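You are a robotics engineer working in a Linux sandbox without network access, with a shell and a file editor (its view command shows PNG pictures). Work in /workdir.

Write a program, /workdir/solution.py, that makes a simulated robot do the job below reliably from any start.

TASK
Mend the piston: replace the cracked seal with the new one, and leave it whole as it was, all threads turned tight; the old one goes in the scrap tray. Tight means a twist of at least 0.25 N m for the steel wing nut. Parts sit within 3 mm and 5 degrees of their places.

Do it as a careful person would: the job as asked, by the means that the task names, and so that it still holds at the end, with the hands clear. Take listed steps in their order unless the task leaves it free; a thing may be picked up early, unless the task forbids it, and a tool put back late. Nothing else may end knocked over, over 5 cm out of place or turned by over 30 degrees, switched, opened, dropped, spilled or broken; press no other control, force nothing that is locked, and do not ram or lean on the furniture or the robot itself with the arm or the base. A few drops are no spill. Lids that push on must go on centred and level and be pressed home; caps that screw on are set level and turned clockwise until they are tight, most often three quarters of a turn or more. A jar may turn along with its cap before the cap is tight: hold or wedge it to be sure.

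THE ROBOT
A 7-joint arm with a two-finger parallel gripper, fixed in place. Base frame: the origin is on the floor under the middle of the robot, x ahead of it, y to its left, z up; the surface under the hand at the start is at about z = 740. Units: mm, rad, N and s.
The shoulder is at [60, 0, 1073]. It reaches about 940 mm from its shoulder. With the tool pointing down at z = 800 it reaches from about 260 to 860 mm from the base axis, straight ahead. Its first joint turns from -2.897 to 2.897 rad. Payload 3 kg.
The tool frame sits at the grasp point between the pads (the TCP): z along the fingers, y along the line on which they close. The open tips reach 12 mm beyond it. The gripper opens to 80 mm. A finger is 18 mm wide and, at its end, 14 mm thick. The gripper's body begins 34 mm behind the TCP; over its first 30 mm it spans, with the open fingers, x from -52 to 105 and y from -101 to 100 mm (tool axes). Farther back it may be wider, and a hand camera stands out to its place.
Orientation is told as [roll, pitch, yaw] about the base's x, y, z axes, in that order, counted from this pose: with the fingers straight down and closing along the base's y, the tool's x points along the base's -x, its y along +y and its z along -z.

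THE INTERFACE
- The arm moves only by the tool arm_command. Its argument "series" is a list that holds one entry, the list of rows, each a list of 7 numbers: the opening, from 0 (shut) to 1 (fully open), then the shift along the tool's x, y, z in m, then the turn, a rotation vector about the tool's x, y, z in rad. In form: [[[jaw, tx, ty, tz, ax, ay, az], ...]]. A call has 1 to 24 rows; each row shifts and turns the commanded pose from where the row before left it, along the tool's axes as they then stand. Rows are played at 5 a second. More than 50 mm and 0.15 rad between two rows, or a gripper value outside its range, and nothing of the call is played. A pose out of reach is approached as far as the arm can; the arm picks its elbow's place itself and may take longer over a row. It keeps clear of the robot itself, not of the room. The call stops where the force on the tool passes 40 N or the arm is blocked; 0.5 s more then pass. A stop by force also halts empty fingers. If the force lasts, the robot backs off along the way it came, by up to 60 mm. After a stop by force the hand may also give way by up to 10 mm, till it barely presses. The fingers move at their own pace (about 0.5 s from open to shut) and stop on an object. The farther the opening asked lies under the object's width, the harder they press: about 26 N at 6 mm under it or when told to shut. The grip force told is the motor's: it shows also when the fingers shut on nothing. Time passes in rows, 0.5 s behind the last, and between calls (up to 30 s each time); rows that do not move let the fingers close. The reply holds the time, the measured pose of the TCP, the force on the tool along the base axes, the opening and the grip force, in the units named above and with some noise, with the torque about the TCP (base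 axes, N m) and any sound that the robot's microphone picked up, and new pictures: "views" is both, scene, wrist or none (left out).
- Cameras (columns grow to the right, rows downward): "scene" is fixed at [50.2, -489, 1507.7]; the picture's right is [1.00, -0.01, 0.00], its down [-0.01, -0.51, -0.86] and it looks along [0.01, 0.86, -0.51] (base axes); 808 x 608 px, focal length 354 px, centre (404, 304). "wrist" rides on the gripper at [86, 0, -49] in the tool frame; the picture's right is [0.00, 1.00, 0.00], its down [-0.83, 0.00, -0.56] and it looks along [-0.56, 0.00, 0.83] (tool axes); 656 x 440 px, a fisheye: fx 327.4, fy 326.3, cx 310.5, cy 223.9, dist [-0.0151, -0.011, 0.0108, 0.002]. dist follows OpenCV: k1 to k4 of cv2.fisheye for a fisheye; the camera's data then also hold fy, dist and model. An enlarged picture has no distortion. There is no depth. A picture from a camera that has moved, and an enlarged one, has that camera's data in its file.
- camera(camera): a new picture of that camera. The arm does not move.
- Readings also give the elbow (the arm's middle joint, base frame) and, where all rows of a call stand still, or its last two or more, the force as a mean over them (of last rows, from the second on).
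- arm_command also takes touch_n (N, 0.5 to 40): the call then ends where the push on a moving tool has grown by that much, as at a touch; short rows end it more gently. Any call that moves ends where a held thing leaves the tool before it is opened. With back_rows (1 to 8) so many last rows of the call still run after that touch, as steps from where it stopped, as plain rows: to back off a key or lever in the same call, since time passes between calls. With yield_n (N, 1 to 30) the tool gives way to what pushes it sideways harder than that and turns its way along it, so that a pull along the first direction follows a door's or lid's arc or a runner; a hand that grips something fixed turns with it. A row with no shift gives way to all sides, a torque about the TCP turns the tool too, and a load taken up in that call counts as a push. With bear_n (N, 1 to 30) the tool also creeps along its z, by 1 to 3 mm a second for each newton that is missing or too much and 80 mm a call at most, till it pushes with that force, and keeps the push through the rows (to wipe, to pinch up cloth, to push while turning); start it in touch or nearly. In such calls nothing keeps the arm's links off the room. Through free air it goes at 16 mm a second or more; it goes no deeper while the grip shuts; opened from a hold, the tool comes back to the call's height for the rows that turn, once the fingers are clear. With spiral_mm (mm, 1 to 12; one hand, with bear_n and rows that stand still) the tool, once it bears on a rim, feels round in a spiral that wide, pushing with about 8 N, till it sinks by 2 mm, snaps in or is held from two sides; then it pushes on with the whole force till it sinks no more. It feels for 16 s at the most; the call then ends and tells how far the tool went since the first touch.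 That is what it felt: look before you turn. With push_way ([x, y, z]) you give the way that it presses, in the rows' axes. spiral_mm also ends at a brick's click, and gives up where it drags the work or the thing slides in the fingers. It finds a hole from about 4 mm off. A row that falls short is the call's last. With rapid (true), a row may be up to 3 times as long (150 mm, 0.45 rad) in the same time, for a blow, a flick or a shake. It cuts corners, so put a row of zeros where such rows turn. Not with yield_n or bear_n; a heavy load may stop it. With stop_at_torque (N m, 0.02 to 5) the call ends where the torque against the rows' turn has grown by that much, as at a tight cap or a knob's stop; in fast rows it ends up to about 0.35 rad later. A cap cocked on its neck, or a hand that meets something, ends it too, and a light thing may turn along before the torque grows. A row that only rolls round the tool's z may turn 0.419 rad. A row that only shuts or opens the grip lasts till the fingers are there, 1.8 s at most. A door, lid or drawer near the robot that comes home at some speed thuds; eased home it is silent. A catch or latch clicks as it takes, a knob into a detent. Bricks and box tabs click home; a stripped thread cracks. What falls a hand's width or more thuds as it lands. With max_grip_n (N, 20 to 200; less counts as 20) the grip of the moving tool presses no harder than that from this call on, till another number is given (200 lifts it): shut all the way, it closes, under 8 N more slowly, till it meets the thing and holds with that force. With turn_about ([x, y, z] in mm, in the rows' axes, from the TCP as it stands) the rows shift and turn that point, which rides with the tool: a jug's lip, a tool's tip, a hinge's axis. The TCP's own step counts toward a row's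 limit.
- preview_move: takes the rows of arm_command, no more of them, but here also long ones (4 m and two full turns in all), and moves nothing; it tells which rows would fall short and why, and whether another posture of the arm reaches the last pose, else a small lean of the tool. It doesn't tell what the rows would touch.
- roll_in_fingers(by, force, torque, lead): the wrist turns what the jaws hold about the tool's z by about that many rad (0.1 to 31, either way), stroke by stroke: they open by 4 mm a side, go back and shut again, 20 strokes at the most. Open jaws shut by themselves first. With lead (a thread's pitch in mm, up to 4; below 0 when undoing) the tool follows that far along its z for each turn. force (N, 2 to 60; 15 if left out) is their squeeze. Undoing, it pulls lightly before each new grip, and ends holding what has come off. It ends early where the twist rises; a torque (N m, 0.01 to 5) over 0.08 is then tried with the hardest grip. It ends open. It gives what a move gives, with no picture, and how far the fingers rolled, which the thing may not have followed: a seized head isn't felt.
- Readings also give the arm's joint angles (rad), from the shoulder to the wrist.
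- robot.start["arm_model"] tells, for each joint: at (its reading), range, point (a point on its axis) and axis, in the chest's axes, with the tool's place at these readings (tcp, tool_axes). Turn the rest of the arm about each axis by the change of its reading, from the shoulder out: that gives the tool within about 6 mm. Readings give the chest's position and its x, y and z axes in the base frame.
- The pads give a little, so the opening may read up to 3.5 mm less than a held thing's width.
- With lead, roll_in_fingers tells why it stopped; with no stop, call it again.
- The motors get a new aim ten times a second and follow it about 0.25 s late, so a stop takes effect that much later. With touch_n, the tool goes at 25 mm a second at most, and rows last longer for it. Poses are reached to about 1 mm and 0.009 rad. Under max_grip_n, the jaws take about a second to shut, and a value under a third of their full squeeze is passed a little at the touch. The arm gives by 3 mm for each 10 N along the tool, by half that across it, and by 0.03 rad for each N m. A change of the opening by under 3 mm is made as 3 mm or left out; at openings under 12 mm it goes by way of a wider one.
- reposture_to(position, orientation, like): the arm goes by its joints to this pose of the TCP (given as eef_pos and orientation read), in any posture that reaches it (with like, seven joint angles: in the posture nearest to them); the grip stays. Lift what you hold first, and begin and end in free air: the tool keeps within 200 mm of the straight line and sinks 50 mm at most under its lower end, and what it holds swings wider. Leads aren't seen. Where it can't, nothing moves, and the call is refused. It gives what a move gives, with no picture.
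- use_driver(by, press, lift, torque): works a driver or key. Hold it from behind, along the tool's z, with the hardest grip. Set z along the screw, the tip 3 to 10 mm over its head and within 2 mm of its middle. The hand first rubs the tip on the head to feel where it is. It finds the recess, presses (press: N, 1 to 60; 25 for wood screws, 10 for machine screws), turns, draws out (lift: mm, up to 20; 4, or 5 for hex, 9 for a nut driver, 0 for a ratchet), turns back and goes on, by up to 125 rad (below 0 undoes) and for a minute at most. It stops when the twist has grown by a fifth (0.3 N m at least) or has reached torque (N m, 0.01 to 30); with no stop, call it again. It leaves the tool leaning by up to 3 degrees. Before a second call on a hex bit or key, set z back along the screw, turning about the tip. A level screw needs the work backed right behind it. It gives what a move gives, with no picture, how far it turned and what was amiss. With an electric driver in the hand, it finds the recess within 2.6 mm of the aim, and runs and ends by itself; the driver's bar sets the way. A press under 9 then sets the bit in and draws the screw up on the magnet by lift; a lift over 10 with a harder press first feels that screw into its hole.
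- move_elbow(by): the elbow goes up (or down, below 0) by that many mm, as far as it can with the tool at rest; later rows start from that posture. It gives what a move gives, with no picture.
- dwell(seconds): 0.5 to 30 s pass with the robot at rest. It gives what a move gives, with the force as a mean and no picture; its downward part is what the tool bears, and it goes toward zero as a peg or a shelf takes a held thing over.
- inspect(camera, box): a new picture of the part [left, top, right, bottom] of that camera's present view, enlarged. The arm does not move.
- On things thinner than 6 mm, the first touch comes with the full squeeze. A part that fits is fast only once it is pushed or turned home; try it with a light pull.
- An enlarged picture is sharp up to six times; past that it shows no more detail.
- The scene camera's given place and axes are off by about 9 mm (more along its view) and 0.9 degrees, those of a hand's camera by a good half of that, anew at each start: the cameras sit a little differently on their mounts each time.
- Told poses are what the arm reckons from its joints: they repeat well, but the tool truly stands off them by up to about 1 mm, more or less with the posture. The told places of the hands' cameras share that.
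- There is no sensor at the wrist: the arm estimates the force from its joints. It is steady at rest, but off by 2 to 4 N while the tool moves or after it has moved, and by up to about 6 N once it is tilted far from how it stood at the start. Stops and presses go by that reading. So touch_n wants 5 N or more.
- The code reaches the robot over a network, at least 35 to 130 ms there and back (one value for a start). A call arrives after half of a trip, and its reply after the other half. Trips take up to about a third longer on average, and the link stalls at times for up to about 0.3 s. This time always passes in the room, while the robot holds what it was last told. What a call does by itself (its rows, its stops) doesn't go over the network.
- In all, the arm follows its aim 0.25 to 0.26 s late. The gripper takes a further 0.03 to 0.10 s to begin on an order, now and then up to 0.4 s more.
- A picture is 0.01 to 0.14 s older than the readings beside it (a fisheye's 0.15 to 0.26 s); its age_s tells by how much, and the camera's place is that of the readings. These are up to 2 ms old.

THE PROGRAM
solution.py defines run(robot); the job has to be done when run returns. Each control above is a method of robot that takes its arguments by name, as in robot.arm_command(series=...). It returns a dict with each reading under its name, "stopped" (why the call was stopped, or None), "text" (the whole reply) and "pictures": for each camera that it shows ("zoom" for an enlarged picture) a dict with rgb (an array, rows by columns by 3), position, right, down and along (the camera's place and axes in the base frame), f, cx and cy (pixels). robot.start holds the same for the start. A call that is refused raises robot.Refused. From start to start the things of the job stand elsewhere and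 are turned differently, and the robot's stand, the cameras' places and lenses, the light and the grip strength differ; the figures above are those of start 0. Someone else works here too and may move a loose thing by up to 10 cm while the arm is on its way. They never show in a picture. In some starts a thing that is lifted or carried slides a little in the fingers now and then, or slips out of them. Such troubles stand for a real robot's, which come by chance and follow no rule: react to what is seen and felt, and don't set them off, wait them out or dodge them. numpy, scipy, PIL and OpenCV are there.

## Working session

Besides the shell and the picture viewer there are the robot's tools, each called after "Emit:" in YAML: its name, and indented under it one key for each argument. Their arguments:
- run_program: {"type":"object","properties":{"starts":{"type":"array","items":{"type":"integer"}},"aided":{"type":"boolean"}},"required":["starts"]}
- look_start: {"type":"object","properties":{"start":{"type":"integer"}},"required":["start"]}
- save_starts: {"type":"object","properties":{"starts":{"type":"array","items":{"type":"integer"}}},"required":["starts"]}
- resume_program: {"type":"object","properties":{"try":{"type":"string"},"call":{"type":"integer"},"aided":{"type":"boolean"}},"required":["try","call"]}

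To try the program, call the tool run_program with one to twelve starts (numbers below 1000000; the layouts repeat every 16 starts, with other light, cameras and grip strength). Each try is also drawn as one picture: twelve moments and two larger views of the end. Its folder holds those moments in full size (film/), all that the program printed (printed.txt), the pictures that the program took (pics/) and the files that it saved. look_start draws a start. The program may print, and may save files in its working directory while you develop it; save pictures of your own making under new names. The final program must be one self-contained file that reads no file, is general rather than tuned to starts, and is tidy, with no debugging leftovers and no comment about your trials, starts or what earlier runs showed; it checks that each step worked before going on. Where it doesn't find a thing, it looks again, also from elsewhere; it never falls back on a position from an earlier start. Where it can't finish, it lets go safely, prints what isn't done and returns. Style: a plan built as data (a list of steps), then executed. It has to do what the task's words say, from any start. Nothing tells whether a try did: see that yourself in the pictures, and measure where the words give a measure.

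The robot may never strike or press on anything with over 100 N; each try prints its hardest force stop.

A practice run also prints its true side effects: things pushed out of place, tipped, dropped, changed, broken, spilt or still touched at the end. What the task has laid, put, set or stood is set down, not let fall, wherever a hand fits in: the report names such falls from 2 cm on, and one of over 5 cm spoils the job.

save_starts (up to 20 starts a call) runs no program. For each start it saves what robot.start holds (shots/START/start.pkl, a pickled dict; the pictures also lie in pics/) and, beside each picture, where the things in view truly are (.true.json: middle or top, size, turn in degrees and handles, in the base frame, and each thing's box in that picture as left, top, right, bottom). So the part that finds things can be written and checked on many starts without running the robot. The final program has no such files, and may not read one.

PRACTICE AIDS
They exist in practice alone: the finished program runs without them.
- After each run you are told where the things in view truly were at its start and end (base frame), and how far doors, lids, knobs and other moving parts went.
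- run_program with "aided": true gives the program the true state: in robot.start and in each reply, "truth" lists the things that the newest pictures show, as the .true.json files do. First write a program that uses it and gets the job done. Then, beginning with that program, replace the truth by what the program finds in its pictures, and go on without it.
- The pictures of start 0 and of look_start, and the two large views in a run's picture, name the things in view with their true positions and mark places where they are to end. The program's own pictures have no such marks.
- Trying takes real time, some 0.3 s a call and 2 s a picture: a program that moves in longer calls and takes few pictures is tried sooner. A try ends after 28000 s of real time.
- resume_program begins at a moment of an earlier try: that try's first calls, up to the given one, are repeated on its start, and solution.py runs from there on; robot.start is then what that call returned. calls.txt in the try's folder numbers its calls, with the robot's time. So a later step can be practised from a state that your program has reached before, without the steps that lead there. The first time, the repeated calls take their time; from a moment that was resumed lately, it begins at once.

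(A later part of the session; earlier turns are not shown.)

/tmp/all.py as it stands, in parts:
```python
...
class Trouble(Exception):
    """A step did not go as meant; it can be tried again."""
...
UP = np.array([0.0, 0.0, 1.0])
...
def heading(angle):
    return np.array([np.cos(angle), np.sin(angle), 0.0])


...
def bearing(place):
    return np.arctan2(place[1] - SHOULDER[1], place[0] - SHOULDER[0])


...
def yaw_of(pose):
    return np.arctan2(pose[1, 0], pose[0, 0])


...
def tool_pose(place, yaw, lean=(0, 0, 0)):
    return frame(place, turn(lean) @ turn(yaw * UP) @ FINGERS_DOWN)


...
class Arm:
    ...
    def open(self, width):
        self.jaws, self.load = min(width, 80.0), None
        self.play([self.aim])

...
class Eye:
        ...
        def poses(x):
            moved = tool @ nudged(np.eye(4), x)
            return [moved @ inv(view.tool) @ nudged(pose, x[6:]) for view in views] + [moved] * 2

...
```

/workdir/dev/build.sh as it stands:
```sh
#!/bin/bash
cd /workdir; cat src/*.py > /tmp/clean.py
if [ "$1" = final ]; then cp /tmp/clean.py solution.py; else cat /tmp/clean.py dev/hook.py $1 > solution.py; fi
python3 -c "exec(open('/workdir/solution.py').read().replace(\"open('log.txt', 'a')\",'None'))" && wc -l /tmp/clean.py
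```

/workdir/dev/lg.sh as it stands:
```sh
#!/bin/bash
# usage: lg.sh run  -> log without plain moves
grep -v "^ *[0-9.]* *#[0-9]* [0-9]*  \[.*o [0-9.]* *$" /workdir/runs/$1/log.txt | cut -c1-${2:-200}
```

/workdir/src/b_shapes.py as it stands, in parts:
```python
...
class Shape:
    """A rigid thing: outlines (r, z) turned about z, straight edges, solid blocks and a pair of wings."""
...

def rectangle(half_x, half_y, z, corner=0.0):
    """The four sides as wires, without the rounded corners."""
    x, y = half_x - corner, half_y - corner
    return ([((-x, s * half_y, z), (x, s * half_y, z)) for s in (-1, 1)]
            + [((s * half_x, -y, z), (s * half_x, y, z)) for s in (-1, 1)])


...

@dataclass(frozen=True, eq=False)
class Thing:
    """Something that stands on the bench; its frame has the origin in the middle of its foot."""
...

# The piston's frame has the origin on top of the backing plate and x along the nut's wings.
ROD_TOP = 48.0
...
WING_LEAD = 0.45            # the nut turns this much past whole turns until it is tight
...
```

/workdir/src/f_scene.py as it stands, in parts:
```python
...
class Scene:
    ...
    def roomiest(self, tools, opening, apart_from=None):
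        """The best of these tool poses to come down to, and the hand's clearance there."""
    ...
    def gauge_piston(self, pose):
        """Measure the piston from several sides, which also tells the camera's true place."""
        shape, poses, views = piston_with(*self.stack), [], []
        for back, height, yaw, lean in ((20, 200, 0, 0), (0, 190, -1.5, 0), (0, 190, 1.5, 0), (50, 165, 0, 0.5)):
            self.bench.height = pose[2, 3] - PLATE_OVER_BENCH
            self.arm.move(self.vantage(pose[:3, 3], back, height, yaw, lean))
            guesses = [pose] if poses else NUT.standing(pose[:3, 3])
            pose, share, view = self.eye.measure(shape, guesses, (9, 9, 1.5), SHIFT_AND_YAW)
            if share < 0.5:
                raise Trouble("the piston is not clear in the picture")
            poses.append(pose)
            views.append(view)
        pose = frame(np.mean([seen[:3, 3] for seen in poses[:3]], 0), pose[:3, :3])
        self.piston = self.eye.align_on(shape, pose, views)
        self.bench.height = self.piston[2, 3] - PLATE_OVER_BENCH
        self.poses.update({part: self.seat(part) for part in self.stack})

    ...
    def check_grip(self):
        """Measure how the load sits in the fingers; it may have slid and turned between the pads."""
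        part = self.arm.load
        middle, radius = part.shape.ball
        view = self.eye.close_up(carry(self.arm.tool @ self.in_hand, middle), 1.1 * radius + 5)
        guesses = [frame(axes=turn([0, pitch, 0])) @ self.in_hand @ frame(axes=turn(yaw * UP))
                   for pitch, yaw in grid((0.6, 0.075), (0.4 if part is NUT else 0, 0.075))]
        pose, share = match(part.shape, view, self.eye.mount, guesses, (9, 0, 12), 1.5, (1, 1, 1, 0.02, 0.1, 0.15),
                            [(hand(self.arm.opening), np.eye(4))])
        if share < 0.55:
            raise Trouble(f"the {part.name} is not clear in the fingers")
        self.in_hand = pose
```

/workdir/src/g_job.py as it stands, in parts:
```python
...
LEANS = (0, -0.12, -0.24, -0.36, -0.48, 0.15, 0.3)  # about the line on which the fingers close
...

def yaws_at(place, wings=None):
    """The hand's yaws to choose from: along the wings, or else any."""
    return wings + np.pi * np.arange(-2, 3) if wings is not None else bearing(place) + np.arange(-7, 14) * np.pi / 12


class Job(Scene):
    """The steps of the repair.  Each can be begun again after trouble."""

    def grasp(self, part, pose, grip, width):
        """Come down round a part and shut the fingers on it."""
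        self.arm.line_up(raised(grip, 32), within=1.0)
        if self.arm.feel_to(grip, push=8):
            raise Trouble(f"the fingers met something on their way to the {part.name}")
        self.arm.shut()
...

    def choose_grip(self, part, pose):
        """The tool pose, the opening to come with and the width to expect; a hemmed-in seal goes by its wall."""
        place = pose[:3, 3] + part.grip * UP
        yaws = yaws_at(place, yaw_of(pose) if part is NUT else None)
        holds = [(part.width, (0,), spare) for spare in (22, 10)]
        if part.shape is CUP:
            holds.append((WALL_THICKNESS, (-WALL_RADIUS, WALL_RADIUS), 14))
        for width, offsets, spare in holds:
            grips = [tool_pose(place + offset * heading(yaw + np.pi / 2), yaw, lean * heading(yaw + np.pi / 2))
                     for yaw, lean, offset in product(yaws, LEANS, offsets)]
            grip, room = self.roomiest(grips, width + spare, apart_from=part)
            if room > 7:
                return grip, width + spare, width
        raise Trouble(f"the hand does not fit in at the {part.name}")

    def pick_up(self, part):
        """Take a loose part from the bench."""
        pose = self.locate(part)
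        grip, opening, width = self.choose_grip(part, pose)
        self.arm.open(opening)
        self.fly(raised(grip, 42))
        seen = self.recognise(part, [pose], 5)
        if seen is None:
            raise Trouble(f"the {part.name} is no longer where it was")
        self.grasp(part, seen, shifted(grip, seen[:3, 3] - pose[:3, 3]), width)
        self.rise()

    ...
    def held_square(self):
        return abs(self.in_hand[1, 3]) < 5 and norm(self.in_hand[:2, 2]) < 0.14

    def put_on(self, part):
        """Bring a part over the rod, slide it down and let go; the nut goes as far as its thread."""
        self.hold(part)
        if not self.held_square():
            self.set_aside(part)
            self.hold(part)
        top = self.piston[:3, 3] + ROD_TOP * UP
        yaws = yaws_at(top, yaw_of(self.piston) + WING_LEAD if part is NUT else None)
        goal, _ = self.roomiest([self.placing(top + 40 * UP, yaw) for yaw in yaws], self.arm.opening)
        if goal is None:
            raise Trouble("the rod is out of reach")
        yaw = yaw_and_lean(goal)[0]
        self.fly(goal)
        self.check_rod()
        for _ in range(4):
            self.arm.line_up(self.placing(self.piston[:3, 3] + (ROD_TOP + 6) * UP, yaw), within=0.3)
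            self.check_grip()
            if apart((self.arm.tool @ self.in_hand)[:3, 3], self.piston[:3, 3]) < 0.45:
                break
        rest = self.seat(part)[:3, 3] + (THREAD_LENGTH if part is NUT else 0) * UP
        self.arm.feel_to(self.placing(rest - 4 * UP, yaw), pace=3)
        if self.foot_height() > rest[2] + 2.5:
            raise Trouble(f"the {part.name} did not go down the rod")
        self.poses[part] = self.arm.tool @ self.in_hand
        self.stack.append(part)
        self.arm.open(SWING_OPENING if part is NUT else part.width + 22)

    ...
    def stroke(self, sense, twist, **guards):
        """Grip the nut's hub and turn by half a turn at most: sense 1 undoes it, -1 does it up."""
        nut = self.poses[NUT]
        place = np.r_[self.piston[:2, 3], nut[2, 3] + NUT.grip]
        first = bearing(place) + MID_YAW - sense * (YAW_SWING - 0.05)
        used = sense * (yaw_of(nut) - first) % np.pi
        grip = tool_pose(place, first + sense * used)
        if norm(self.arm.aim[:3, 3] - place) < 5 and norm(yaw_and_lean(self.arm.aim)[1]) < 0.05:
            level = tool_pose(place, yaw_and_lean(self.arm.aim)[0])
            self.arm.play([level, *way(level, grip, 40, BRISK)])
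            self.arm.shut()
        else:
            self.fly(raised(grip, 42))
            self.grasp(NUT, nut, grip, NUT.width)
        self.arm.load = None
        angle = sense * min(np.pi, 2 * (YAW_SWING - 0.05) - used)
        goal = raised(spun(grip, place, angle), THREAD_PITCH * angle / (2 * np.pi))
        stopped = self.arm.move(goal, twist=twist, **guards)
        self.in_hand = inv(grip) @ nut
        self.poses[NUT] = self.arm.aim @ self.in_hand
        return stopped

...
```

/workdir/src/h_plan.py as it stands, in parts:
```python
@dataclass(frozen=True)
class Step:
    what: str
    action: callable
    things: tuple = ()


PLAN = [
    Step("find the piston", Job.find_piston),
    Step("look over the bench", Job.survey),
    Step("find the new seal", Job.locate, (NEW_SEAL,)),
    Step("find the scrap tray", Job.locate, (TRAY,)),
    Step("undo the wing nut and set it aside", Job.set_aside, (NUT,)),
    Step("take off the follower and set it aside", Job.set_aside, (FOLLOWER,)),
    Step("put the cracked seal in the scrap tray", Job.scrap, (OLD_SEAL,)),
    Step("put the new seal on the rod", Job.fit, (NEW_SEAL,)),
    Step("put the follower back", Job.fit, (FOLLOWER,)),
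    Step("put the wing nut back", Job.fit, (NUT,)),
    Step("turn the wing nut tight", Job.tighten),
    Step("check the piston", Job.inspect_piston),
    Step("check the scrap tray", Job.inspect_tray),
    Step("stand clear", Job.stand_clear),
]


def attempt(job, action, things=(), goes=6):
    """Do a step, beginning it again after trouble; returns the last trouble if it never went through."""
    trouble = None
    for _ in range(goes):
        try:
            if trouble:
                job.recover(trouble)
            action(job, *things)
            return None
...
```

View /tmp/v.png

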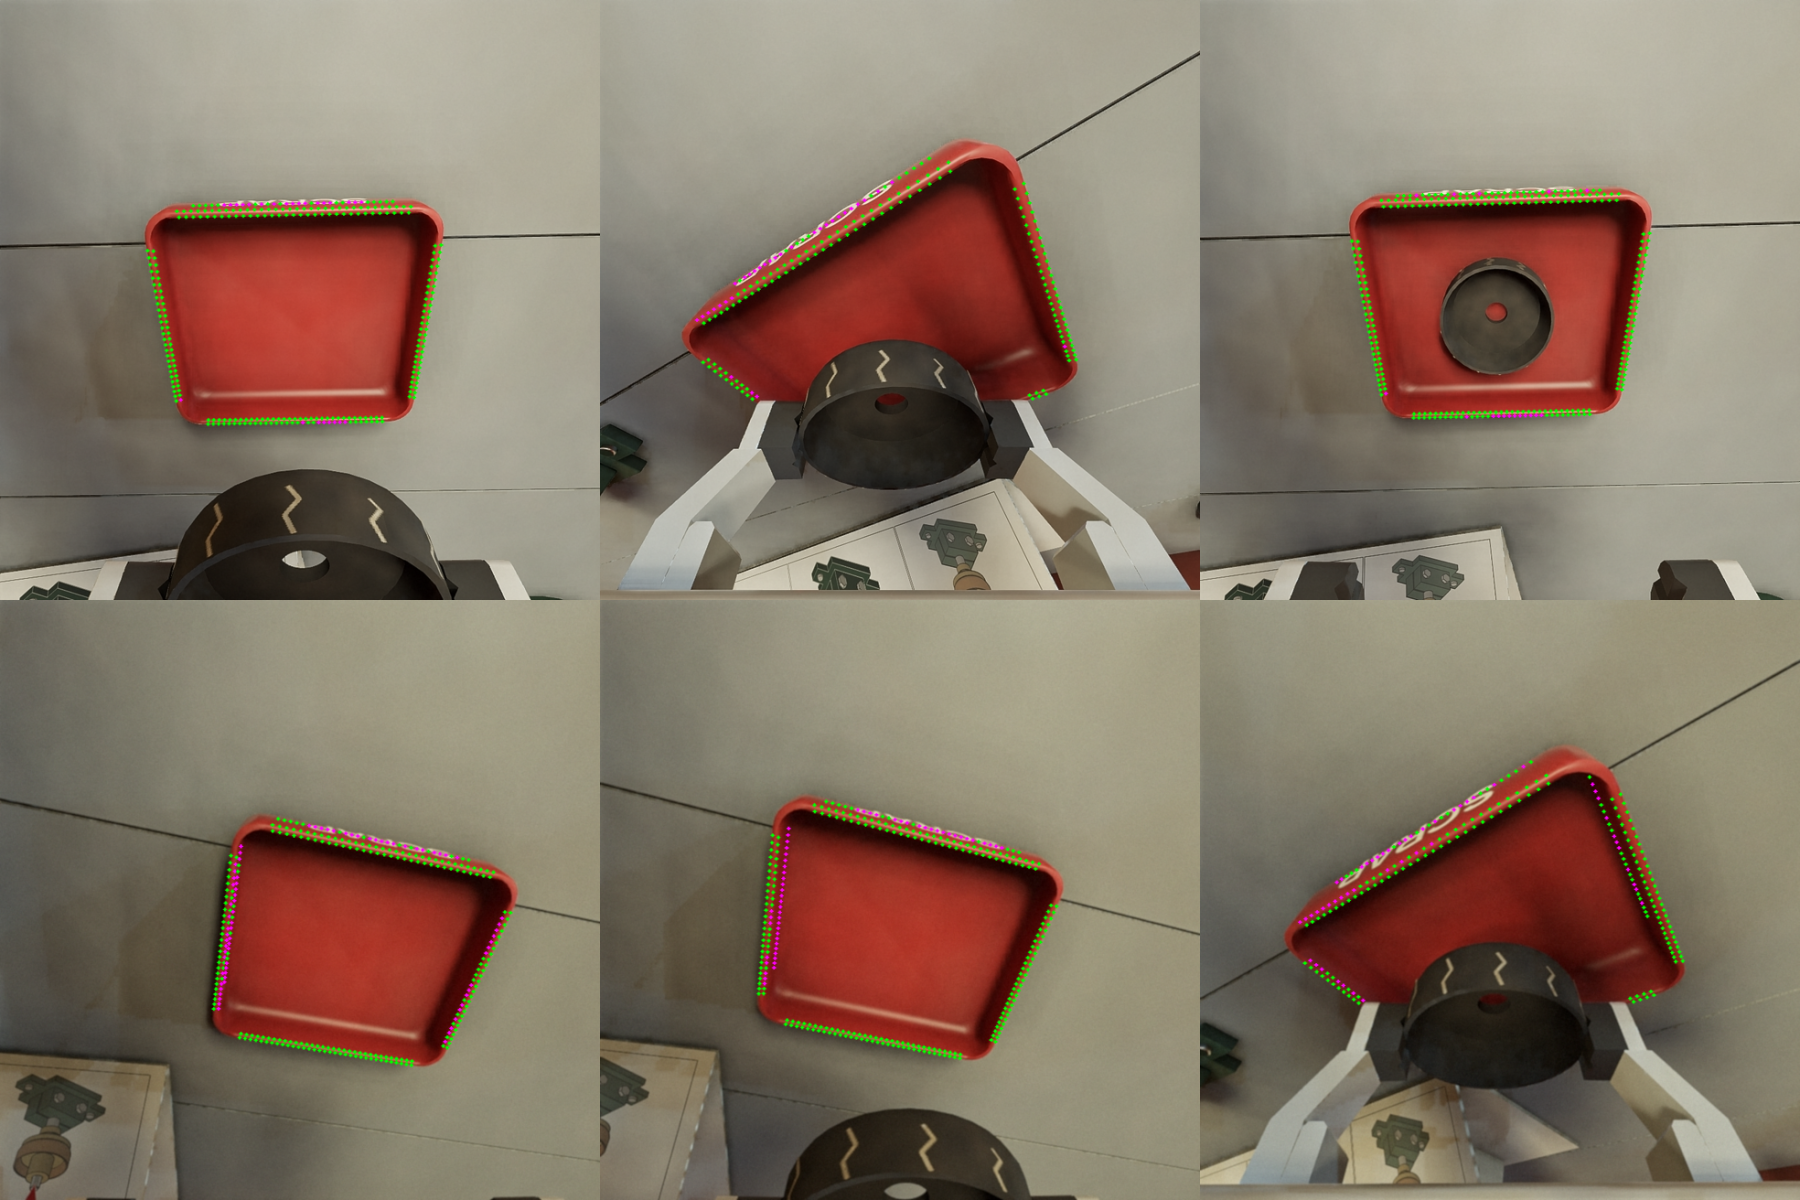

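```bash
cd /workdir && cat > dev/ed.py <<'EOF'
def sub(p,*pairs):
    s=open(p).read()
    for a,b in pairs:
        assert s.count(a)==1,(p,a,s.count(a))
        s=s.replace(a,b)
    open(p,'w').write(s)
def between(p,a,b,new):
    s=open(p).read(); i=s.index(a); j=s.index(b,i) if b else len(s)
    open(p,'w').write(s[:i]+new+s[j:])
EOF
python3 - <<'EOF'
exec(open('dev/ed.py').read())
between('src/b_shapes.py','@dataclass(frozen=True, eq=False)\nclass Part','# The piston\'s frame','''@dataclass(frozen=True)
class Hold:
    """A way to grip an upright part."""
    height: float           # of the TCP over the part's foot
    width: float            # between the pads
    yaws: tuple = ()        # of the hand from the part's x; none given means any
    offset: float = 0.0     # of the TCP from the part's axis, along the line on which the fingers close


@dataclass(frozen=True, eq=False)
class Part(Thing):
    """A part of the piston."""
    seat: float             # height of its foot over the backing plate
    hold: Hold
    other_holds: tuple = ()  # for where the hand has little room


WING_HALF = 2.0
WING = [(11, 2.2), (13, 2.2), (24, 15), (24.8, 17.5), (24, 25), (22.5, 27.4), (20, 28.1),
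        (12.5, 26.6), (11, 25.2), (8, 14)]
CUP = Shape([[(5.75, 0), (23.3, 0), (27.1, 1.55), (28.35, 4.8), (28.4, 19), (26.85, 19), (22.9, 4), (5.75, 4)]])
CUP_HOLDS = Hold(19, 56.5), (Hold(19, 2.5, offset=27.2), Hold(19, 2.5, offset=-27.2))
NUT = Part("wing nut", Shape([[(5.15, 0), (11, 0), (11, 14), (5.15, 14)]], wing=WING), "dull", (250, 5000), 12,
           34, Hold(14, 22, (0,)), (Hold(14, 22, (-0.55, -0.3, 0.3, 0.55)), Hold(24, 49.5, (np.pi / 2,))))
FOLLOWER = Part("follower", Shape([[(5.5, 0), (22.85, 0), (22.85, 6), (12, 6), (12, 30), (5.5, 30)]]),
                "orange", (400, 5000), 1, 4, Hold(29, 24))
OLD_SEAL = Part("cracked seal", CUP, "dull", (600, 7000), 1, 0, *CUP_HOLDS)
NEW_SEAL = Part("new seal", CUP, "orange", (400, 7000), 1, 0, *CUP_HOLDS)
TRAY = Thing("scrap tray", Shape(wires=rectangle(64.6, 54.6, 27.5) + rectangle(62.2, 52.2, 27) + rectangle(62.8, 52.8, 0),
                                 blocks=[((-62, -52, 1), (62, 52, 24))], spacing=3.0), "red", (5000, 30000), 12)
TRAY_FLOOR = 4.0

''')
sub('src/b_shapes.py',("def rectangle(half_x, half_y, z, corner=0.0):","def rectangle(half_x, half_y, z, corner=13.0):"))
sub('src/f_scene.py',('''        for back, height, yaw, lean in ((20, 200, 0, 0), (0, 190, -1.5, 0), (0, 190, 1.5, 0), (50, 165, 0, 0.5)):
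''','''        for back, height, yaw in ((20, 200, 0), (0, 190, -1.5), (0, 190, 1.5)):
'''),("back, height, yaw, lean))","back, height, yaw))"),("for seen in poses[:3]]","for seen in poses]"))
between('src/g_job.py','def yaws_at','class Job','''def yaws_at(place, along=()):
    """The hand's yaws to choose from: along these lines, or else any."""
    if len(along):
        return (np.array(along) + np.pi * np.arange(-2, 3)[:, None]).ravel()
    return bearing(place) + np.arange(-7, 14) * np.pi / 12


''')
between('src/g_job.py','    def choose_grip','    def pick_up','''    def choose_grip(self, part, pose):
        """The tool pose, the opening to come with and the width to expect."""
        for hold, spare in product((part.hold, *part.other_holds), (22, 10)):
            place = pose[:3, 3] + hold.height * UP
            grips = [tool_pose(place + hold.offset * heading(yaw + np.pi / 2), yaw, lean * heading(yaw + np.pi / 2))
                     for yaw, lean in product(yaws_at(place, yaw_of(pose) + np.array(hold.yaws)), LEANS)]
            grip, room = self.roomiest(grips, hold.width + spare, apart_from=part)
            if room > 7:
                return grip, hold.width + spare, hold.width
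        raise Trouble(f"the hand does not fit in at the {part.name}")

''')
s=open('src/g_job.py').read()
s=s.replace('part.width','part.hold.width').replace('part.grip','part.hold.height').replace('NUT.grip','NUT.hold.height').replace('NUT.width','NUT.hold.width')
open('src/g_job.py','w').write(s)
sub('src/g_job.py',('''        return abs(self.in_hand[1, 3]) < 5 and norm(self.in_hand[:2, 2]) < 0.14
''','''        twisted = self.arm.load is NUT and abs(self.in_hand[1, 0]) > 0.6
        return abs(self.in_hand[1, 3]) < 5 and norm(self.in_hand[:2, 2]) < 0.14 and not twisted
'''),("yaws_at(top, yaw_of(self.piston) + WING_LEAD if part is NUT else None)","yaws_at(top, [yaw_of(self.piston) + WING_LEAD] if part is NUT else ())"))
sub('src/f_scene.py',("(0.4 if part is NUT else 0, 0.075))]","(0.45 if part is NUT else 0, 0.075))]"))
EOF
dev/build.sh
```

```text
1306 /tmp/clean.py
```

Emit:
run_program:
  starts: [0,1,6,12,13,15]
  aided: true

```text
start 0: the program ran to its end; ended at 602 s after 457 calls; force stops 1, the hardest at 40 N; side effects: none; picture: runs/013_start0/film.png
truly, at the start (base frame, mm): backing plate middle [622.0, 481.0, 813.0], turned -45.0 degrees; new seal middle [717.0, 374.0, 749.0], turned 32.0 degrees; brass follower middle [622.0, 481.0, 835.0], turned -45.0 degrees; steel wing nut middle [622.0, 481.0, 864.0], turned -45.0 degrees; cracked seal middle [622.0, 481.0, 825.0], turned -45.0 degrees; scrap tray top [453.0, 665.0, 744.0], turned -45.0 degrees
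truly, at the end (base frame, mm): backing plate middle [622.0, 481.0, 813.0], turned -45.0 degrees; new seal middle [623.0, 481.0, 825.0], turned -32.0 degrees; brass follower middle [622.0, 481.0, 835.0], turned -41.0 degrees; steel wing nut middle [622.0, 481.0, 864.0], turned 129.0 degrees; cracked seal middle [453.0, 663.0, 753.0], turned -11.0 degrees; scrap tray top [453.0, 665.0, 744.0], turned -45.0 degrees
Trouble: the arm fell short of its aim (stopped in row 2: the force on the tool passed its limit at 40 N (the readings are from after the stop); the commanded pose is now the measured one).
Trouble: the wing nut slipped out of the fingers.
Trouble: the wing nut slipped out of the fingers.
The piston has its new seal, and the cracked one is in the scrap tray.

start 1: the program ran to its end; ended at 703 s after 528 calls; force stops 0; side effects: none; picture: runs/013_start1/film.png
truly, at the start (base frame, mm): backing plate middle [622.0, 410.0, 813.0], turned -45.0 degrees; new seal middle [522.0, 312.0, 749.0], turned -25.0 degrees; brass follower middle [622.0, 410.0, 835.0], turned -45.0 degrees; steel wing nut middle [622.0, 410.0, 864.0], turned -45.0 degrees; cracked seal middle [622.0, 410.0, 825.0], turned -45.0 degrees; scrap tray top [452.0, 594.0, 744.0], turned -45.0 degrees
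truly, at the end (base frame, mm): backing plate middle [622.0, 410.0, 813.0], turned -44.0 degrees; new seal middle [622.0, 410.0, 825.0], turned -23.0 degrees; brass follower middle [622.0, 410.0, 835.0], turned -23.0 degrees; steel wing nut middle [622.0, 410.0, 864.0], turned -51.0 degrees; cracked seal middle [452.0, 594.0, 753.0], turned -69.0 degrees; scrap tray top [452.0, 594.0, 744.0], turned -45.0 degrees
Trouble: the follower slipped out of the fingers.
Trouble: the wing nut is no longer where it was.
Trouble: the wing nut is not clear in the fingers.
Trouble: the wing nut is not clear in the fingers.
The piston has its new seal, and the cracked one is in the scrap tray.

start 6: the program ran to its end; ended at 747 s after 558 calls; force stops 0; side effects: none; picture: runs/013_start6/film.png
truly, at the start (base frame, mm): backing plate middle [693.0, 269.0, 813.0], turned -45.0 degrees; new seal middle [846.0, 131.0, 749.0], turned -4.0 degrees; brass follower middle [693.0, 269.0, 835.0], turned -45.0 degrees; steel wing nut middle [693.0, 269.0, 864.0], turned -45.0 degrees; cracked seal middle [693.0, 269.0, 825.0], turned -45.0 degrees; scrap tray top [523.0, 453.0, 744.0], turned -45.0 degrees
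truly, at the end (base frame, mm): backing plate middle [693.0, 269.0, 813.0], turned -45.0 degrees; new seal middle [693.0, 269.0, 825.0], turned 9.0 degrees; brass follower middle [693.0, 269.0, 835.0], turned 98.0 degrees; steel wing nut middle [693.0, 269.0, 864.0], turned 133.0 degrees; cracked seal middle [524.0, 452.0, 753.0], turned -9.0 degrees; scrap tray top [523.0, 453.0, 744.0], turned -45.0 degrees; scrap tray middle [523.0, 453.0, 754.0], turned -45.0 degrees
Trouble: the cracked seal slipped out of the fingers.
Trouble: the follower slipped out of the fingers.
The piston has its new seal, and the cracked one is in the scrap tray.

start 12: the program ran to its end; ended at 779 s after 632 calls; force stops 0; side effects: none; picture: runs/013_start12/film.png
truly, at the start (base frame, mm): backing plate middle [658.0, 304.0, 813.0], turned -45.0 degrees; new seal middle [811.0, 248.0, 749.0], turned -21.0 degrees; brass follower middle [658.0, 304.0, 835.0], turned -45.0 degrees; steel wing nut middle [658.0, 304.0, 864.0], turned -45.0 degrees; cracked seal middle [658.0, 304.0, 825.0], turned -45.0 degrees; scrap tray top [634.0, 185.0, 744.0], turned -106.0 degrees
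truly, at the end (base frame, mm): backing plate middle [658.0, 305.0, 813.0], turned -45.0 degrees; new seal middle [658.0, 304.0, 825.0], turned -118.0 degrees; brass follower middle [658.0, 304.0, 835.0], turned -41.0 degrees; steel wing nut middle [658.0, 304.0, 864.0], turned 126.0 degrees; cracked seal middle [634.0, 185.0, 753.0], turned -130.0 degrees; scrap tray top [634.0, 185.0, 744.0], turned -106.0 degrees; scrap tray middle [634.0, 185.0, 754.0], turned -106.0 degrees
The piston has its new seal, and the cracked one is in the scrap tray.

start 13: the program ran to its end; ended at 267 s after 201 calls; force stops 0; side effects: none; picture: runs/013_start13/film.png
truly, at the start (base frame, mm): backing plate middle [780.0, -200.0, 813.0], turned -90.0 degrees; new seal middle [849.0, -250.0, 749.0], turned -27.0 degrees; brass follower middle [780.0, -200.0, 835.0], turned -90.0 degrees; steel wing nut middle [780.0, -200.0, 864.0], turned -90.0 degrees; cracked seal middle [780.0, -200.0, 825.0], turned -90.0 degrees; scrap tray top [790.0, 50.0, 744.0], turned -90.0 degrees
truly, at the end (base frame, mm): backing plate middle [780.0, -201.0, 813.0], turned -90.0 degrees; new seal middle [849.0, -250.0, 749.0], turned -27.0 degrees; brass follower middle [572.0, -81.0, 755.0], turned -77.0 degrees; steel wing nut middle [552.0, -275.0, 754.0], turned 151.0 degrees; cracked seal middle [790.0, 49.0, 753.0], turned -41.0 degrees; scrap tray top [790.0, 50.0, 744.0], turned -90.0 degrees; scrap tray middle [790.0, 50.0, 754.0], turned -90.0 degrees; leaflet middle [1121.0, -146.0, 873.0], turned -85.0 degrees
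Trouble: the hand does not fit in at the new seal.
Trouble: the hand does not fit in at the new seal.
Trouble: the hand does not fit in at the new seal.
Trouble: the hand does not fit in at the new seal.
Trouble: the hand does not fit in at the new seal.
Trouble: the hand does not fit in at the new seal.
Not done: put the new seal on the rod; put the follower back; put the wing nut back; turn the wing nut tight; check the piston; check the scrap tray; stand clear.

start 15: the program ran to its end; ended at 373 s after 278 calls; force stops 0; side effects: none; picture: runs/013_start15/film.png
truly, at the start (base frame, mm): backing plate middle [693.0, 339.0, 813.0], turned -45.0 degrees; new seal middle [836.0, 238.0, 749.0], turned -74.0 degrees; brass follower middle [693.0, 339.0, 835.0], turned -45.0 degrees; steel wing nut middle [693.0, 339.0, 864.0], turned -45.0 degrees; cracked seal middle [693.0, 339.0, 825.0], turned -45.0 degrees; scrap tray top [523.0, 523.0, 744.0], turned -45.0 degrees
truly, at the end (base frame, mm): backing plate middle [693.0, 339.0, 813.0], turned -45.0 degrees; new seal middle [836.0, 238.0, 749.0], turned -74.0 degrees; brass follower middle [693.0, 339.0, 835.0], turned -45.0 degrees; steel wing nut middle [458.0, 298.0, 754.0], turned -143.0 degrees; cracked seal middle [693.0, 339.0, 825.0], turned -45.0 degrees; scrap tray top [523.0, 523.0, 744.0], turned -45.0 degrees
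Trouble: the wing nut does not stand where it was put.
Trouble: the wing nut does not stand where it was put.
Trouble: the wing nut does not stand where it was put.
Trouble: the wing nut does not stand where it was put.
Trouble: the wing nut does not stand where it was put.
Trouble: the wing nut is nowhere to be seen.
Not done: undo the wing nut and set it aside; take off the follower and set it aside; put the cracked seal in the scrap tray; put the new seal on the rod; put the follower back; put the wing nut back; turn the wing nut tight; check the piston; check the scrap tray; stand clear.
```

```bash
cd /workdir; grep -n -B22 -A8 "passed its limit" runs/013_start0/log.txt | grep -v "TRUE" | cut -c1-230 | head -40; echo; grep -h "align_on" runs/013_*/log.txt | cut -c1-150
```

```text
104- 123.8       #88 1  [620.7, 482.2, 868.4] [-0.002, 0.0, 2.381] F [0.3, -1.0, 1.7] Tz 0.15 o 66.1 
105- 126.0   match 022_nut [621.49 481.53 855.38] yaw 136.7 tilt 0.0 share 0.83 moved [0.18 0.28 0.35] cpu 0.4
106- 126.0       #91 9  [620.5, 482.2, 868.9] [0.002, 0.0, -0.768] F [-0.2, -0.7, 1.0] Tz 0.03 o 66.1 
107- 128.8       #92 2  [620.9, 481.9, 868.4] [0.0, 0.0, -0.762] F [-1.1, -0.3, 0.0] Tz 0.01 o 21.3 
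109- 130.2       #93 8  [621.8, 481.0, 869.4] [-0.003, 0.003, 2.39] F [1.6, -2.7, -0.8] Tz 0.11 o 21.3 
110- 132.3       #94 1  [620.8, 481.3, 869.8] [-0.003, 0.002, 2.379] F [1.6, -1.2, -0.3] Tz -0.01 o 66.1 
111- 134.5   match 023_nut [621.36 481.35 856.04] yaw -43.0 tilt 0.0 share 0.81 moved [ 0.05  0.1  -0.09] cpu 0.4
112- 134.5       #97 9  [621.0, 481.5, 868.9] [0.0, 0.002, -0.761] F [-0.4, -1.8, 0.3] Tz 0.04 o 66.1 
113- 137.3       #98 2  [620.8, 481.5, 870.0] [0.0, 0.001, -0.755] F [0.0, 0.2, 2.6] Tz -0.02 o 21.3 
115- 138.7       #99 8  [621.8, 480.9, 871.3] [0.0, 0.005, 2.396] F [2.5, -2.7, 1.4] Tz 0.07 o 21.3 
117- 140.8       #100 1  [621.6, 481.1, 871.2] [0.0, 0.005, 2.393] F [-1.0, -0.5, -0.1] Tz 0.02 o 65.8 
118- 143.2   match 024_nut [621.46 481.41 856.86] yaw 137.7 tilt 0.0 share 0.81 moved [0.15 0.16 0.07] cpu 0.4
119- 143.2       #103 9  [621.1, 480.9, 870.1] [-0.002, 0.0, -0.749] F [-0.4, -0.4, 0.3] Tz 0.06 o 65.8 
120- 146.1       #104 2  [620.9, 481.7, 870.4] [-0.001, 0.002, -0.738] F [1.2, -0.2, -0.3] Tz -0.01 o 21.3 
122- 147.4       #105 8  [621.7, 480.8, 871.6] [-0.002, 0.005, 2.403] F [3.6, -1.9, -0.5] Tz 0.08 o 21.3 
123- 149.6       #106 4 {'touch_n': 8} [621.7, 480.9, 871.6] [0.0, 0.005, 2.403] F [5.3, -0.3, -7.1] Tz 0.08 o 21.3 
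125- 150.9       #107 2 {'touch_n': 15} [621.5, 481.0, 872.8] [0.002, 0.0, 2.41] F [9.1, 1.6, -14.9] Tz 0.09 o 21.3 
126: 151.9       #108 2  [621.0, 481.9, 879.7] [0.002, -0.002, 2.417] F [1.5, -1.2, -0.5] Tz 0.05 o 20.6 ['stops so far: 1, the hardest at 40 N', 'stopped in row 2: the force on the tool passed its limit at 40 N (the readings are 
127: 152.8 PRINT Trouble: the arm fell short of its aim (stopped in row 2: the force on the tool passed its limit at 40 N (the readings are from after the stop); the commanded pose is now the measured one).
128- 152.8 recover 
130- 152.8       #109 2  [620.2, 481.5, 919.1] [0.0, -0.001, 2.412] F [-0.2, -0.8, -0.4] Tz 0.05 o 0.0 ['stops so far: 1, the hardest at 40 N', 'stopped in row 2: the held thing left the tool; the commanded pose is now the measure
131- 153.7 PRINT Trouble: the wing nut slipped out of the fingers.
132- 153.7 recover 
133- 153.7       #110 1  [620.4, 481.5, 919.3] [0.0, -0.001, 2.412] F [-0.3, -0.9, -0.3] Tz 0.05 o 24.8 ['stops so far: 1, the hardest at 40 N']
134- 154.7       #111 1  [620.4, 481.5, 919.4] [0.0, -0.001, 2.412] F [-0.2, -0.9, -0.3] Tz 0.04 o 80.1 ['stops so far: 1, the hardest at 40 N']
135- 155.6       #112 13  [621.6, 481.9, 927.6] [0.002, 0.0, 0.709] F [-0.9, -1.2, 0.0] Tz 0.04 o 80.1 ['stops so far: 1, the hardest at 40 N']

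   3.8   align_on_fingers [ 84.52 -11.31 -50.37  -2.75  -4.75  -1.19]
  20.9   align_on [ 84.69 -11.02 -50.44  -2.56  -4.75   1.21] [621.31 481.25 814.85] yaw 135.0 tilt 0.0
   4.1   align_on_fingers [ 78.35   3.07 -41.32   3.21   7.97  -5.48]
  22.3   align_on [ 78.18   2.15 -41.7    0.83  12.81 -13.81] [622.97 410.97 816.59] yaw 135.3 tilt 0.0
   4.6   align_on_fingers [ 78.6    0.18 -46.47   2.62  -1.77  -4.97]
  21.9   align_on [ 78.76  -0.75 -46.36   0.25  -3.26 -13.34] [657.84 304.38 816.17] yaw 135.2 tilt 0.0
   5.0   align_on_fingers [ 86.35  -1.46 -46.35  -5.95   2.19   5.45]
  22.3   align_on [ 86.75  -1.46 -46.36  -5.67   0.92   4.85] [ 779.76 -200.26  816.3 ] yaw 89.9 tilt 0.0
   5.4   align_on_fingers [ 87.38  -6.33 -51.65  -2.9   10.12   2.23]
  22.4   align_on [ 87.45  -6.39 -51.61  -3.98   9.56   1.94] [692.76 339.35 816.38] yaw 135.1 tilt 0.0
   5.2   align_on_fingers [ 86.05   2.74 -49.06  -1.29   1.89   7.85]
  23.0   align_on [ 86.15   3.7  -48.99   0.75   1.06  15.68] [692.91 268.67 816.31] yaw 134.3 tilt 0.0
```

```bash
cd /workdir && grep "match.*nut\|PRINT" runs/013_start15/log.txt | cut -c1-150 | sed -n 10,40p; echo;  grep "match.*nut\|PRINT\|TRUE steel" runs/013_start1/log.txt | awk '$1>330 && $1<500' | cut -c1-150
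```

```text
 135.2   match 023_nut [692.77 339.14 857.39] yaw -44.2 tilt 0.0 share 0.82 moved [ 0.01 -0.21  0.41] cpu 0.4
 143.5   match 024_nut [693.15 339.23 857.86] yaw 135.9 tilt 0.0 share 0.82 moved [ 0.39 -0.12 -0.27] cpu 0.4
 154.4   match 025_nut [693.04 339.3  858.55] yaw -44.1 tilt 0.0 share 0.82 moved [ 0.28 -0.05 -0.07] cpu 0.4
 165.1   match 026_nut [-1.02 -0.05 13.61] yaw -179.9 tilt 179.7 share 0.88 moved [ 7.08 -0.21  2.19] cpu 1.7
 174.2   match 028_nut [-1.46 -0.17 13.93] yaw -179.9 tilt 179.7 share 0.79 moved [ 7.07 -0.12  3.26] cpu 1.7
 182.3   match 029_nut [456.42 299.37 740.54] yaw 27.4 tilt 0.0 share 0.49 moved [ 0.42 -0.63  0.16] cpu 0.5
 182.3 PRINT Trouble: the wing nut does not stand where it was put.
 186.3   match 030_nut [456.59 299.61 739.45] yaw 36.9 tilt 0.0 share 0.67 moved [-0.05  0.12 -0.93] cpu 0.9
 190.9   match 031_nut [456.68 299.48 740.13] yaw 36.9 tilt 0.0 share 0.79 moved [ 0.09 -0.12  0.68] cpu 0.4
 199.8   match 032_nut [ 0.41 -0.16 13.76] yaw 179.7 tilt 178.6 share 0.75 moved [8.13 0.13 1.98] cpu 2.2
 207.0   match 034_nut [ 0.43 -0.36 13.76] yaw 179.7 tilt 178.1 share 0.83 moved [ 7.86 -0.2   2.18] cpu 2.2
 215.7   match 035_nut [455.46 300.81 740.3 ] yaw 45.4 tilt 0.0 share 0.47 moved [-0.54  0.81 -0.08] cpu 0.5
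 215.7 PRINT Trouble: the wing nut does not stand where it was put.
 219.7   match 036_nut [455.62 301.11 739.22] yaw 36.2 tilt 0.0 share 0.61 moved [-0.57  0.99 -1.16] cpu 0.9
 224.5   match 037_nut [455.86 301.14 739.93] yaw 35.9 tilt 0.0 share 0.81 moved [0.24 0.03 0.71] cpu 0.4
 233.2   match 038_nut [-0.05 -0.02 13.41] yaw -179.6 tilt 179.9 share 0.77 moved [ 7.9  -0.26  2.04] cpu 1.9
 240.0   match 040_nut [ 0.02 -0.25 13.4 ] yaw -179.7 tilt 179.3 share 0.84 moved [ 7.63 -0.23  2.36] cpu 2.2
 248.5   match 041_nut [455.62 299.96 740.31] yaw 29.2 tilt 0.0 share 0.50 moved [-0.38 -0.04 -0.07] cpu 0.5
 248.5 PRINT Trouble: the wing nut does not stand where it was put.
 252.5   match 042_nut [455.63 300.03 739.15] yaw 36.9 tilt 0.0 share 0.62 moved [-0.44  0.05 -1.23] cpu 0.8
 257.2   match 043_nut [455.6  299.95 740.04] yaw 36.8 tilt 0.0 share 0.81 moved [-0.03 -0.08  0.89] cpu 0.4
 266.1   match 044_nut [-0.03  0.1  14.23] yaw 178.5 tilt 179.2 share 0.78 moved [ 8.12 -0.44  2.29] cpu 1.9
 273.0   match 046_nut [ 0.15 -0.12 14.11] yaw 179.9 tilt 179.5 share 0.82 moved [ 8.21 -0.22  2.38] cpu 1.7
 281.3   match 047_nut [456.22 299.33 740.42] yaw 57.9 tilt 0.0 share 0.46 moved [ 0.22 -0.67  0.04] cpu 0.5
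 281.3 PRINT Trouble: the wing nut does not stand where it was put.
 285.2   match 048_nut [455.95 299.58 739.27] yaw 37.0 tilt 0.0 share 0.63 moved [-0.82  0.42 -1.1 ] cpu 0.7
 289.6   match 049_nut [456.42 299.68 740.2 ] yaw 37.2 tilt 0.0 share 0.77 moved [0.47 0.09 0.93] cpu 0.4
 300.2   match 050_nut [ 0.02  0.07 13.72] yaw 179.4 tilt 179.0 share 0.78 moved [ 7.97 -0.05  2.2 ] cpu 1.6
 306.7   match 052_nut [-0.14  0.01 13.81] yaw 179.8 tilt 178.9 share 0.82 moved [ 7.59 -0.06  2.47] cpu 1.8
 315.0   match 053_nut [458.4  297.22 740.3 ] yaw 27.8 tilt 0.0 share 0.47 moved [ 2.4  -2.78 -0.07] cpu 0.5
 315.0 PRINT Trouble: the wing nut does not stand where it was put.

 374.4   match 055_nut [672.43 177.64 739.95] yaw 9.6 tilt 0.0 share 0.70 moved [-0.27  1.2  -0.64] cpu 0.8
 376.7       TRUE steel wing nut [628.0, 233.0, 754.0] 30.0 0
 378.5       TRUE steel wing nut [622.0, 240.0, 754.0] 34.0 0
 379.6   match 056_nut [670.13 174.72 740.74] yaw 8.8 tilt 0.0 share 0.12 moved [-2.3  -2.92  0.79] cpu 0.4
 379.6 PRINT Trouble: the wing nut is no longer where it was.
 383.8   match 057_nut [639.62 212.39 741.04] yaw 150.4 tilt 0.0 share 0.05 moved [-32.81  34.74   0.45] cpu 0.7
 387.0   match 059_nut [623.37 241.53 739.83] yaw 34.2 tilt 0.0 share 0.68 moved [-4.26  2.05 -0.76] cpu 0.9
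 392.7   match 060_nut [623.6  240.7  740.06] yaw 34.1 tilt 0.0 share 0.79 moved [ 0.23 -0.83  0.23] cpu 0.4
 399.9       TRUE steel wing nut [623.0, 240.0, 754.0] 34.0 0
 401.1       TRUE steel wing nut [623.0, 239.0, 921.0] 34.0 0
 404.2   match 061_nut [-0.13  0.56 13.2 ] yaw 178.0 tilt 178.5 share 0.46 moved [ 7.97 -0.32  2.46] cpu 1.7
 404.2 PRINT Trouble: the wing nut is not clear in the fingers.
 404.2   match 062_nut [-6.5   0.99 16.24] yaw 168.8 tilt 170.1 share 0.48 moved [1.6 0.1 5.5] cpu 1.6
 404.2 PRINT Trouble: the wing nut is not clear in the fingers.
 404.2   match 063_nut [ 0.11 -0.12 12.76] yaw -179.9 tilt 179.7 share 0.86 moved [ 8.21 -1.    2.02] cpu 1.8
 404.2       TRUE steel wing nut [622.0, 410.0, 922.0] -19.0 1
 412.1       TRUE steel wing nut [623.0, 410.0, 918.0] -20.0 1
 414.1       TRUE steel wing nut [623.0, 410.0, 895.0] -20.0 1
 415.3       TRUE steel wing nut [623.0, 409.0, 885.0] -20.0 1
 416.5       TRUE steel wing nut [623.0, 410.0, 894.0] -19.0 1
 417.3       TRUE steel wing nut [623.0, 410.0, 884.0] -19.0 1
 418.6       TRUE steel wing nut [623.0, 411.0, 893.0] -19.0 1
 419.4       TRUE steel wing nut [623.0, 411.0, 884.0] -19.0 1
 420.6       TRUE steel wing nut [622.0, 410.0, 894.0] -19.0 1
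 421.4       TRUE steel wing nut [622.0, 410.0, 884.0] -19.0 1
 423.8   match 065_nut [-0.31 -0.24 12.99] yaw -179.3 tilt 179.6 share 0.83 moved [ 6.8  -0.12  2.4 ] cpu 1.9
 423.8       TRUE steel wing nut [622.0, 410.0, 873.0] -19.0 0
 429.9   match 066_nut [623.25 410.33 859.5 ] yaw -19.2 tilt 0.3 share 0.88 moved [-0.13 -0.16 -0.11] cpu 0.4
 429.9   match 067_nut [623.26 410.36 859.49] yaw -19.2 tilt 0.3 share 0.87 moved [-0.12 -0.13 -0.01] cpu 0.3
 434.8       TRUE steel wing nut [622.0, 410.0, 872.0] 161.0 0
 439.8   match 068_nut [623.19 410.18 858.61] yaw 160.9 tilt 0.3 share 0.85 moved [-0.18 -0.31 -0.13] cpu 0.3
 444.2       TRUE steel wing nut [622.0, 410.0, 872.0] -19.0 0
 448.7   match 069_nut [623.26 410.29 857.88] yaw -18.8 tilt 0.3 share 0.85 moved [-0.12 -0.2   0.02] cpu 0.4
 453.1       TRUE steel wing nut [622.0, 410.0, 871.0] 160.0 0
 456.6       TRUE steel wing nut [622.0, 410.0, 871.0] 161.0 0
 458.9   match 070_nut [623.08 410.14 857.11] yaw 161.1 tilt 0.3 share 0.80 moved [-0.3  -0.34 -0.02] cpu 0.4
 463.3       TRUE steel wing nut [622.0, 410.0, 870.0] -20.0 0
 467.9   match 071_nut [623.3  410.4  856.45] yaw -19.4 tilt 0.3 share 0.84 moved [-0.08 -0.09  0.09] cpu 0.4
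 472.2       TRUE steel wing nut [622.0, 410.0, 869.0] 161.0 0
 476.9   match 072_nut [623.08 410.15 855.77] yaw 161.3 tilt 0.3 share 0.83 moved [-0.3  -0.33  0.07] cpu 0.4
 481.4       TRUE steel wing nut [622.0, 410.0, 869.0] -19.0 0
 485.9   match 073_nut [623.11 410.24 854.91] yaw -19.0 tilt 0.3 share 0.85 moved [-0.27 -0.25 -0.11] cpu 0.4
 490.4       TRUE steel wing nut [622.0, 410.0, 868.0] 161.0 0
 494.8   match 074_nut [623.11 410.11 854.11] yaw 161.3 tilt 0.3 share 0.81 moved [-0.27 -0.38 -0.05] cpu 0.4
 499.4       TRUE steel wing nut [622.0, 410.0, 867.0] -19.0 0
```

```bash
cd /workdir && grep -A14 "STEP fit new seal" runs/013_start13/log.txt | cut -c1-170; echo; dev/lg.sh 013_start12 | grep -v "TRUE\|spots\|match\|#" | awk '$1>150' | cut -c1-120 | sed -n 1,140p
```

```text
 248.1 === STEP fit new seal
 248.1 seated new seal
 248.1 put_on new seal
 248.1 pick_up new seal
 248.1   roomiest [ 790.83 -231.79  920.3 ] [-0.31  0.   -0.    0.  ] room 30.0
 248.1       #183 5  [789.8, 48.2, 919.8] [0.005, -0.002, 0.594] F [-1.2, -0.2, -0.8] Tz 0.05 o 64.4 
 250.1       #184 7  [791.0, -233.3, 918.7] [0.003, 0.002, -0.309] F [-0.5, -2.2, 1.0] Tz 0.03 o 64.4 
 253.3   match 040_cup [ 848.28 -249.45  740.44] yaw 0.0 tilt 0.0 share 0.93 moved [0.26 0.49 0.15] cpu 0.7
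 253.3   roomiest [ 848.28 -249.45  759.44] [-0.31 -0.07 -0.23  0.  ] room 0.0
 253.3   roomiest [ 848.28 -249.45  759.44] [-0.31 -0.07 -0.23  0.  ] room 0.0
 253.3   roomiest [ 856.48 -223.51  759.44] [-0.31 -0.07 -0.23  0.  ] room 0.0
 253.3   roomiest [ 856.48 -223.51  759.44] [-0.31 -0.07 -0.23  0.  ] room 0.0
 253.3   roomiest [ 840.07 -275.38  759.44] [-0.31 -0.07 -0.23  0.  ] room 0.0
 253.3   roomiest [ 840.07 -275.38  759.44] [-0.31 -0.07 -0.23  0.  ] room 0.0
 253.3 PRINT Trouble: the hand does not fit in at the new seal.

 165.3   check_grip [-0.82 -0.06 23.77] axis [    1.55    -2.32 -1000.  ]
 165.3   free_spot [436.   396.   740.17]
 171.3   wide 27 [436.6 397.5 939.7]
 171.3 bring_over 
 171.3   roomiest [435.38 395.52 763.94] [ 0.81 -0.   -0.    0.  ] room 30.0
 174.5   check_grip [-1.05 -0.08 23.89] axis [   3.62   -1.21 -999.99]
 174.5 set_down 
 182.8 === STEP set_aside follower
 182.8 take_off follower
 189.6 grasp follower   
 201.4   check_grip [-1.33 -0.13 28.57] axis [   9.51   -2.14 -999.95]
 201.4   free_spot [428.   240.   740.17]
 205.7   wide 32 [427.6 240.7 940.5]
 205.7 bring_over 
 205.7   roomiest [427.01 239.58 768.75] [ 0.58 -0.01  0.01  0.  ] room 30.0
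 208.7   check_grip [-1.35 -0.11 28.59] axis [   9.77   -2.78 -999.95]
 208.7 set_down 
 215.7 === STEP scrap cracked seal
 215.7 take_off cracked seal
 222.6 grasp cracked seal   
 234.4   check_grip [ 0.35 -0.25 19.26] axis [   0.26    3.25 -999.99]
 234.4   roomiest [633.94 184.81 920.17] [ 0.31  0.   -0.    0.  ] room 30.0
 237.8 bring_over 
 237.8   roomiest [634.17 184.73 763.85] [-1.  0. -0.  0.] room 6.1
 243.6   check_grip [ 0.4  -0.23 19.26] axis [  -0.87    3.32 -999.99]
 243.6 set_down 
 251.2 === STEP fit new seal
 251.2 seated new seal
 251.2 put_on new seal
 251.2 pick_up new seal
 251.2   roomiest [782.72 238.83 920.17] [ 0.32  0.   -0.    0.  ] room 30.0
 256.9   roomiest [811.21 248.41 759.22] [ 2.41 -0.1  -0.11  0.  ] room 30.0
 265.5 grasp new seal   
 276.8   check_grip [-2.48 -0.23 18.59] axis [ 145.96   -0.66 -989.29]
 276.8   check_grip [-2.46 -0.22 18.59] axis [ 145.74   -0.54 -989.32]
 276.8   free_spot [660.   -28.   740.17]
 283.6   wide 45 [660.6 -28.2 940. ]
 283.6 bring_over 
 283.6   roomiest [660.28 -27.78 758.92] [-0.05  0.01  0.15 -0.  ] room 30.0
 286.6   check_grip [-2.4  -0.21 18.54] axis [ 145.14   -0.53 -989.41]
 286.6 set_down 
 293.7 pick_up new seal
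 293.7   roomiest [660.91 -28.06 920.17] [-0.05  0.   -0.    0.  ] room 20.9
 296.9   roomiest [660.84 -27.71 759.54] [-0.31  0.   -0.    0.  ] room 27.0
 302.3 grasp new seal   
 311.0   check_grip [ 0.78 -0.17 18.89] axis [    0.3    -3.  -1000. ]
 311.0   roomiest [658.45 304.94 923.06] [ 0.47 -0.   -0.    0.  ] room 30.0
 321.1   check_grip [ 0.79 -0.16 18.92] axis [   0.59   -3.32 -999.99]
 327.6 seated new seal
 329.8 === STEP fit follower
 329.8 seated follower
 329.8 put_on follower
 329.8 pick_up follower
 329.8   roomiest [426.98 240.74 920.17] [ 0.58  0.   -0.    0.  ] room 30.0
 334.0   roomiest [427.13 240.67 768.09] [ 0.58  0.   -0.    0.  ] room 30.0
 338.5 grasp follower   
 347.2   check_grip [ 0.63 -0.05 29.38] axis [  -6.     -6.45 -999.96]
 347.2   roomiest [657.2  304.3  933.55] [ 0.47 -0.   -0.01  0.  ] room 30.0
 360.5   check_grip [ 0.65 -0.05 29.4 ] axis [  -6.78   -5.72 -999.96]
 366.7 seated follower
 368.9 === STEP fit wing nut
 368.9 seated wing nut
 368.9 put_on wing nut
 368.9 pick_up wing nut
 368.9   roomiest [436.23 397.7  920.17] [ 0.81  0.   -0.    0.  ] room 30.0
 373.3   roomiest [436.4  397.9  753.67] [ 0.8  0.  -0.   0. ] room 30.0
 378.3 grasp wing nut   
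 387.2   check_grip [ 0.23 -0.12 14.03] axis [  -5.8    -9.98 -999.93]
 387.2   roomiest [658.32 304.58 918.2 ] [-0.33 -0.01 -0.    0.  ] room 30.0
 402.3   check_grip [ 0.03 -0.11 14.18] axis [  -4.63  -12.41 -999.91]
 407.1 seated wing nut
 408.2 === STEP tighten
 495.6   twist -0.03
 513.5   twist 0.07
 524.8   twist 0.09
 530.8   twist 0.02
 536.8   twist 0.09
 542.8   twist 0.15
 548.9   twist 0.18
 555.0   twist 0.11
 561.0   twist 0.20
 567.0   twist 0.05
 573.0   twist 0.05
 579.1   twist 0.03
 585.1   twist 0.07
 591.1   twist 0.09
 598.6   twist 0.03
 614.8   twist 0.19
 626.2   twist 0.32
 632.2   twist 0.34
 638.3   twist 0.44
 644.3   twist 0.47
 650.3   twist 0.26
 656.3   twist 0.19
 662.4   twist 0.14
 668.4   twist 0.01
 674.4   twist 0.26
 680.4   twist 0.54
 686.4   twist 0.48
 692.5   twist 0.61
 699.7   twist -0.06
 711.0   twist 0.40
 717.0   twist 0.33
 723.0   twist 0.26
 729.1   twist 0.29
 735.1   twist 0.40
 741.1   twist 0.22
 747.1   twist 0.25
 753.2   twist 0.34
 759.2   twist 0.67
 765.4 === STEP inspect_piston
 769.5 === STEP inspect_tray
 769.5   roomiest [633.78 185.33 920.17] [ 0.31  0.   -0.    0.  ] room 30.0
 773.2   roomiest [634.53 185.16 920.17] [ 0.31  0.   -0.    0.  ] room 30.0
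 776.0 === STEP stand_clear
 778.5 PRINT The piston has its new seal, and the cracked one is in the scrap tray.
 778.5 END
```

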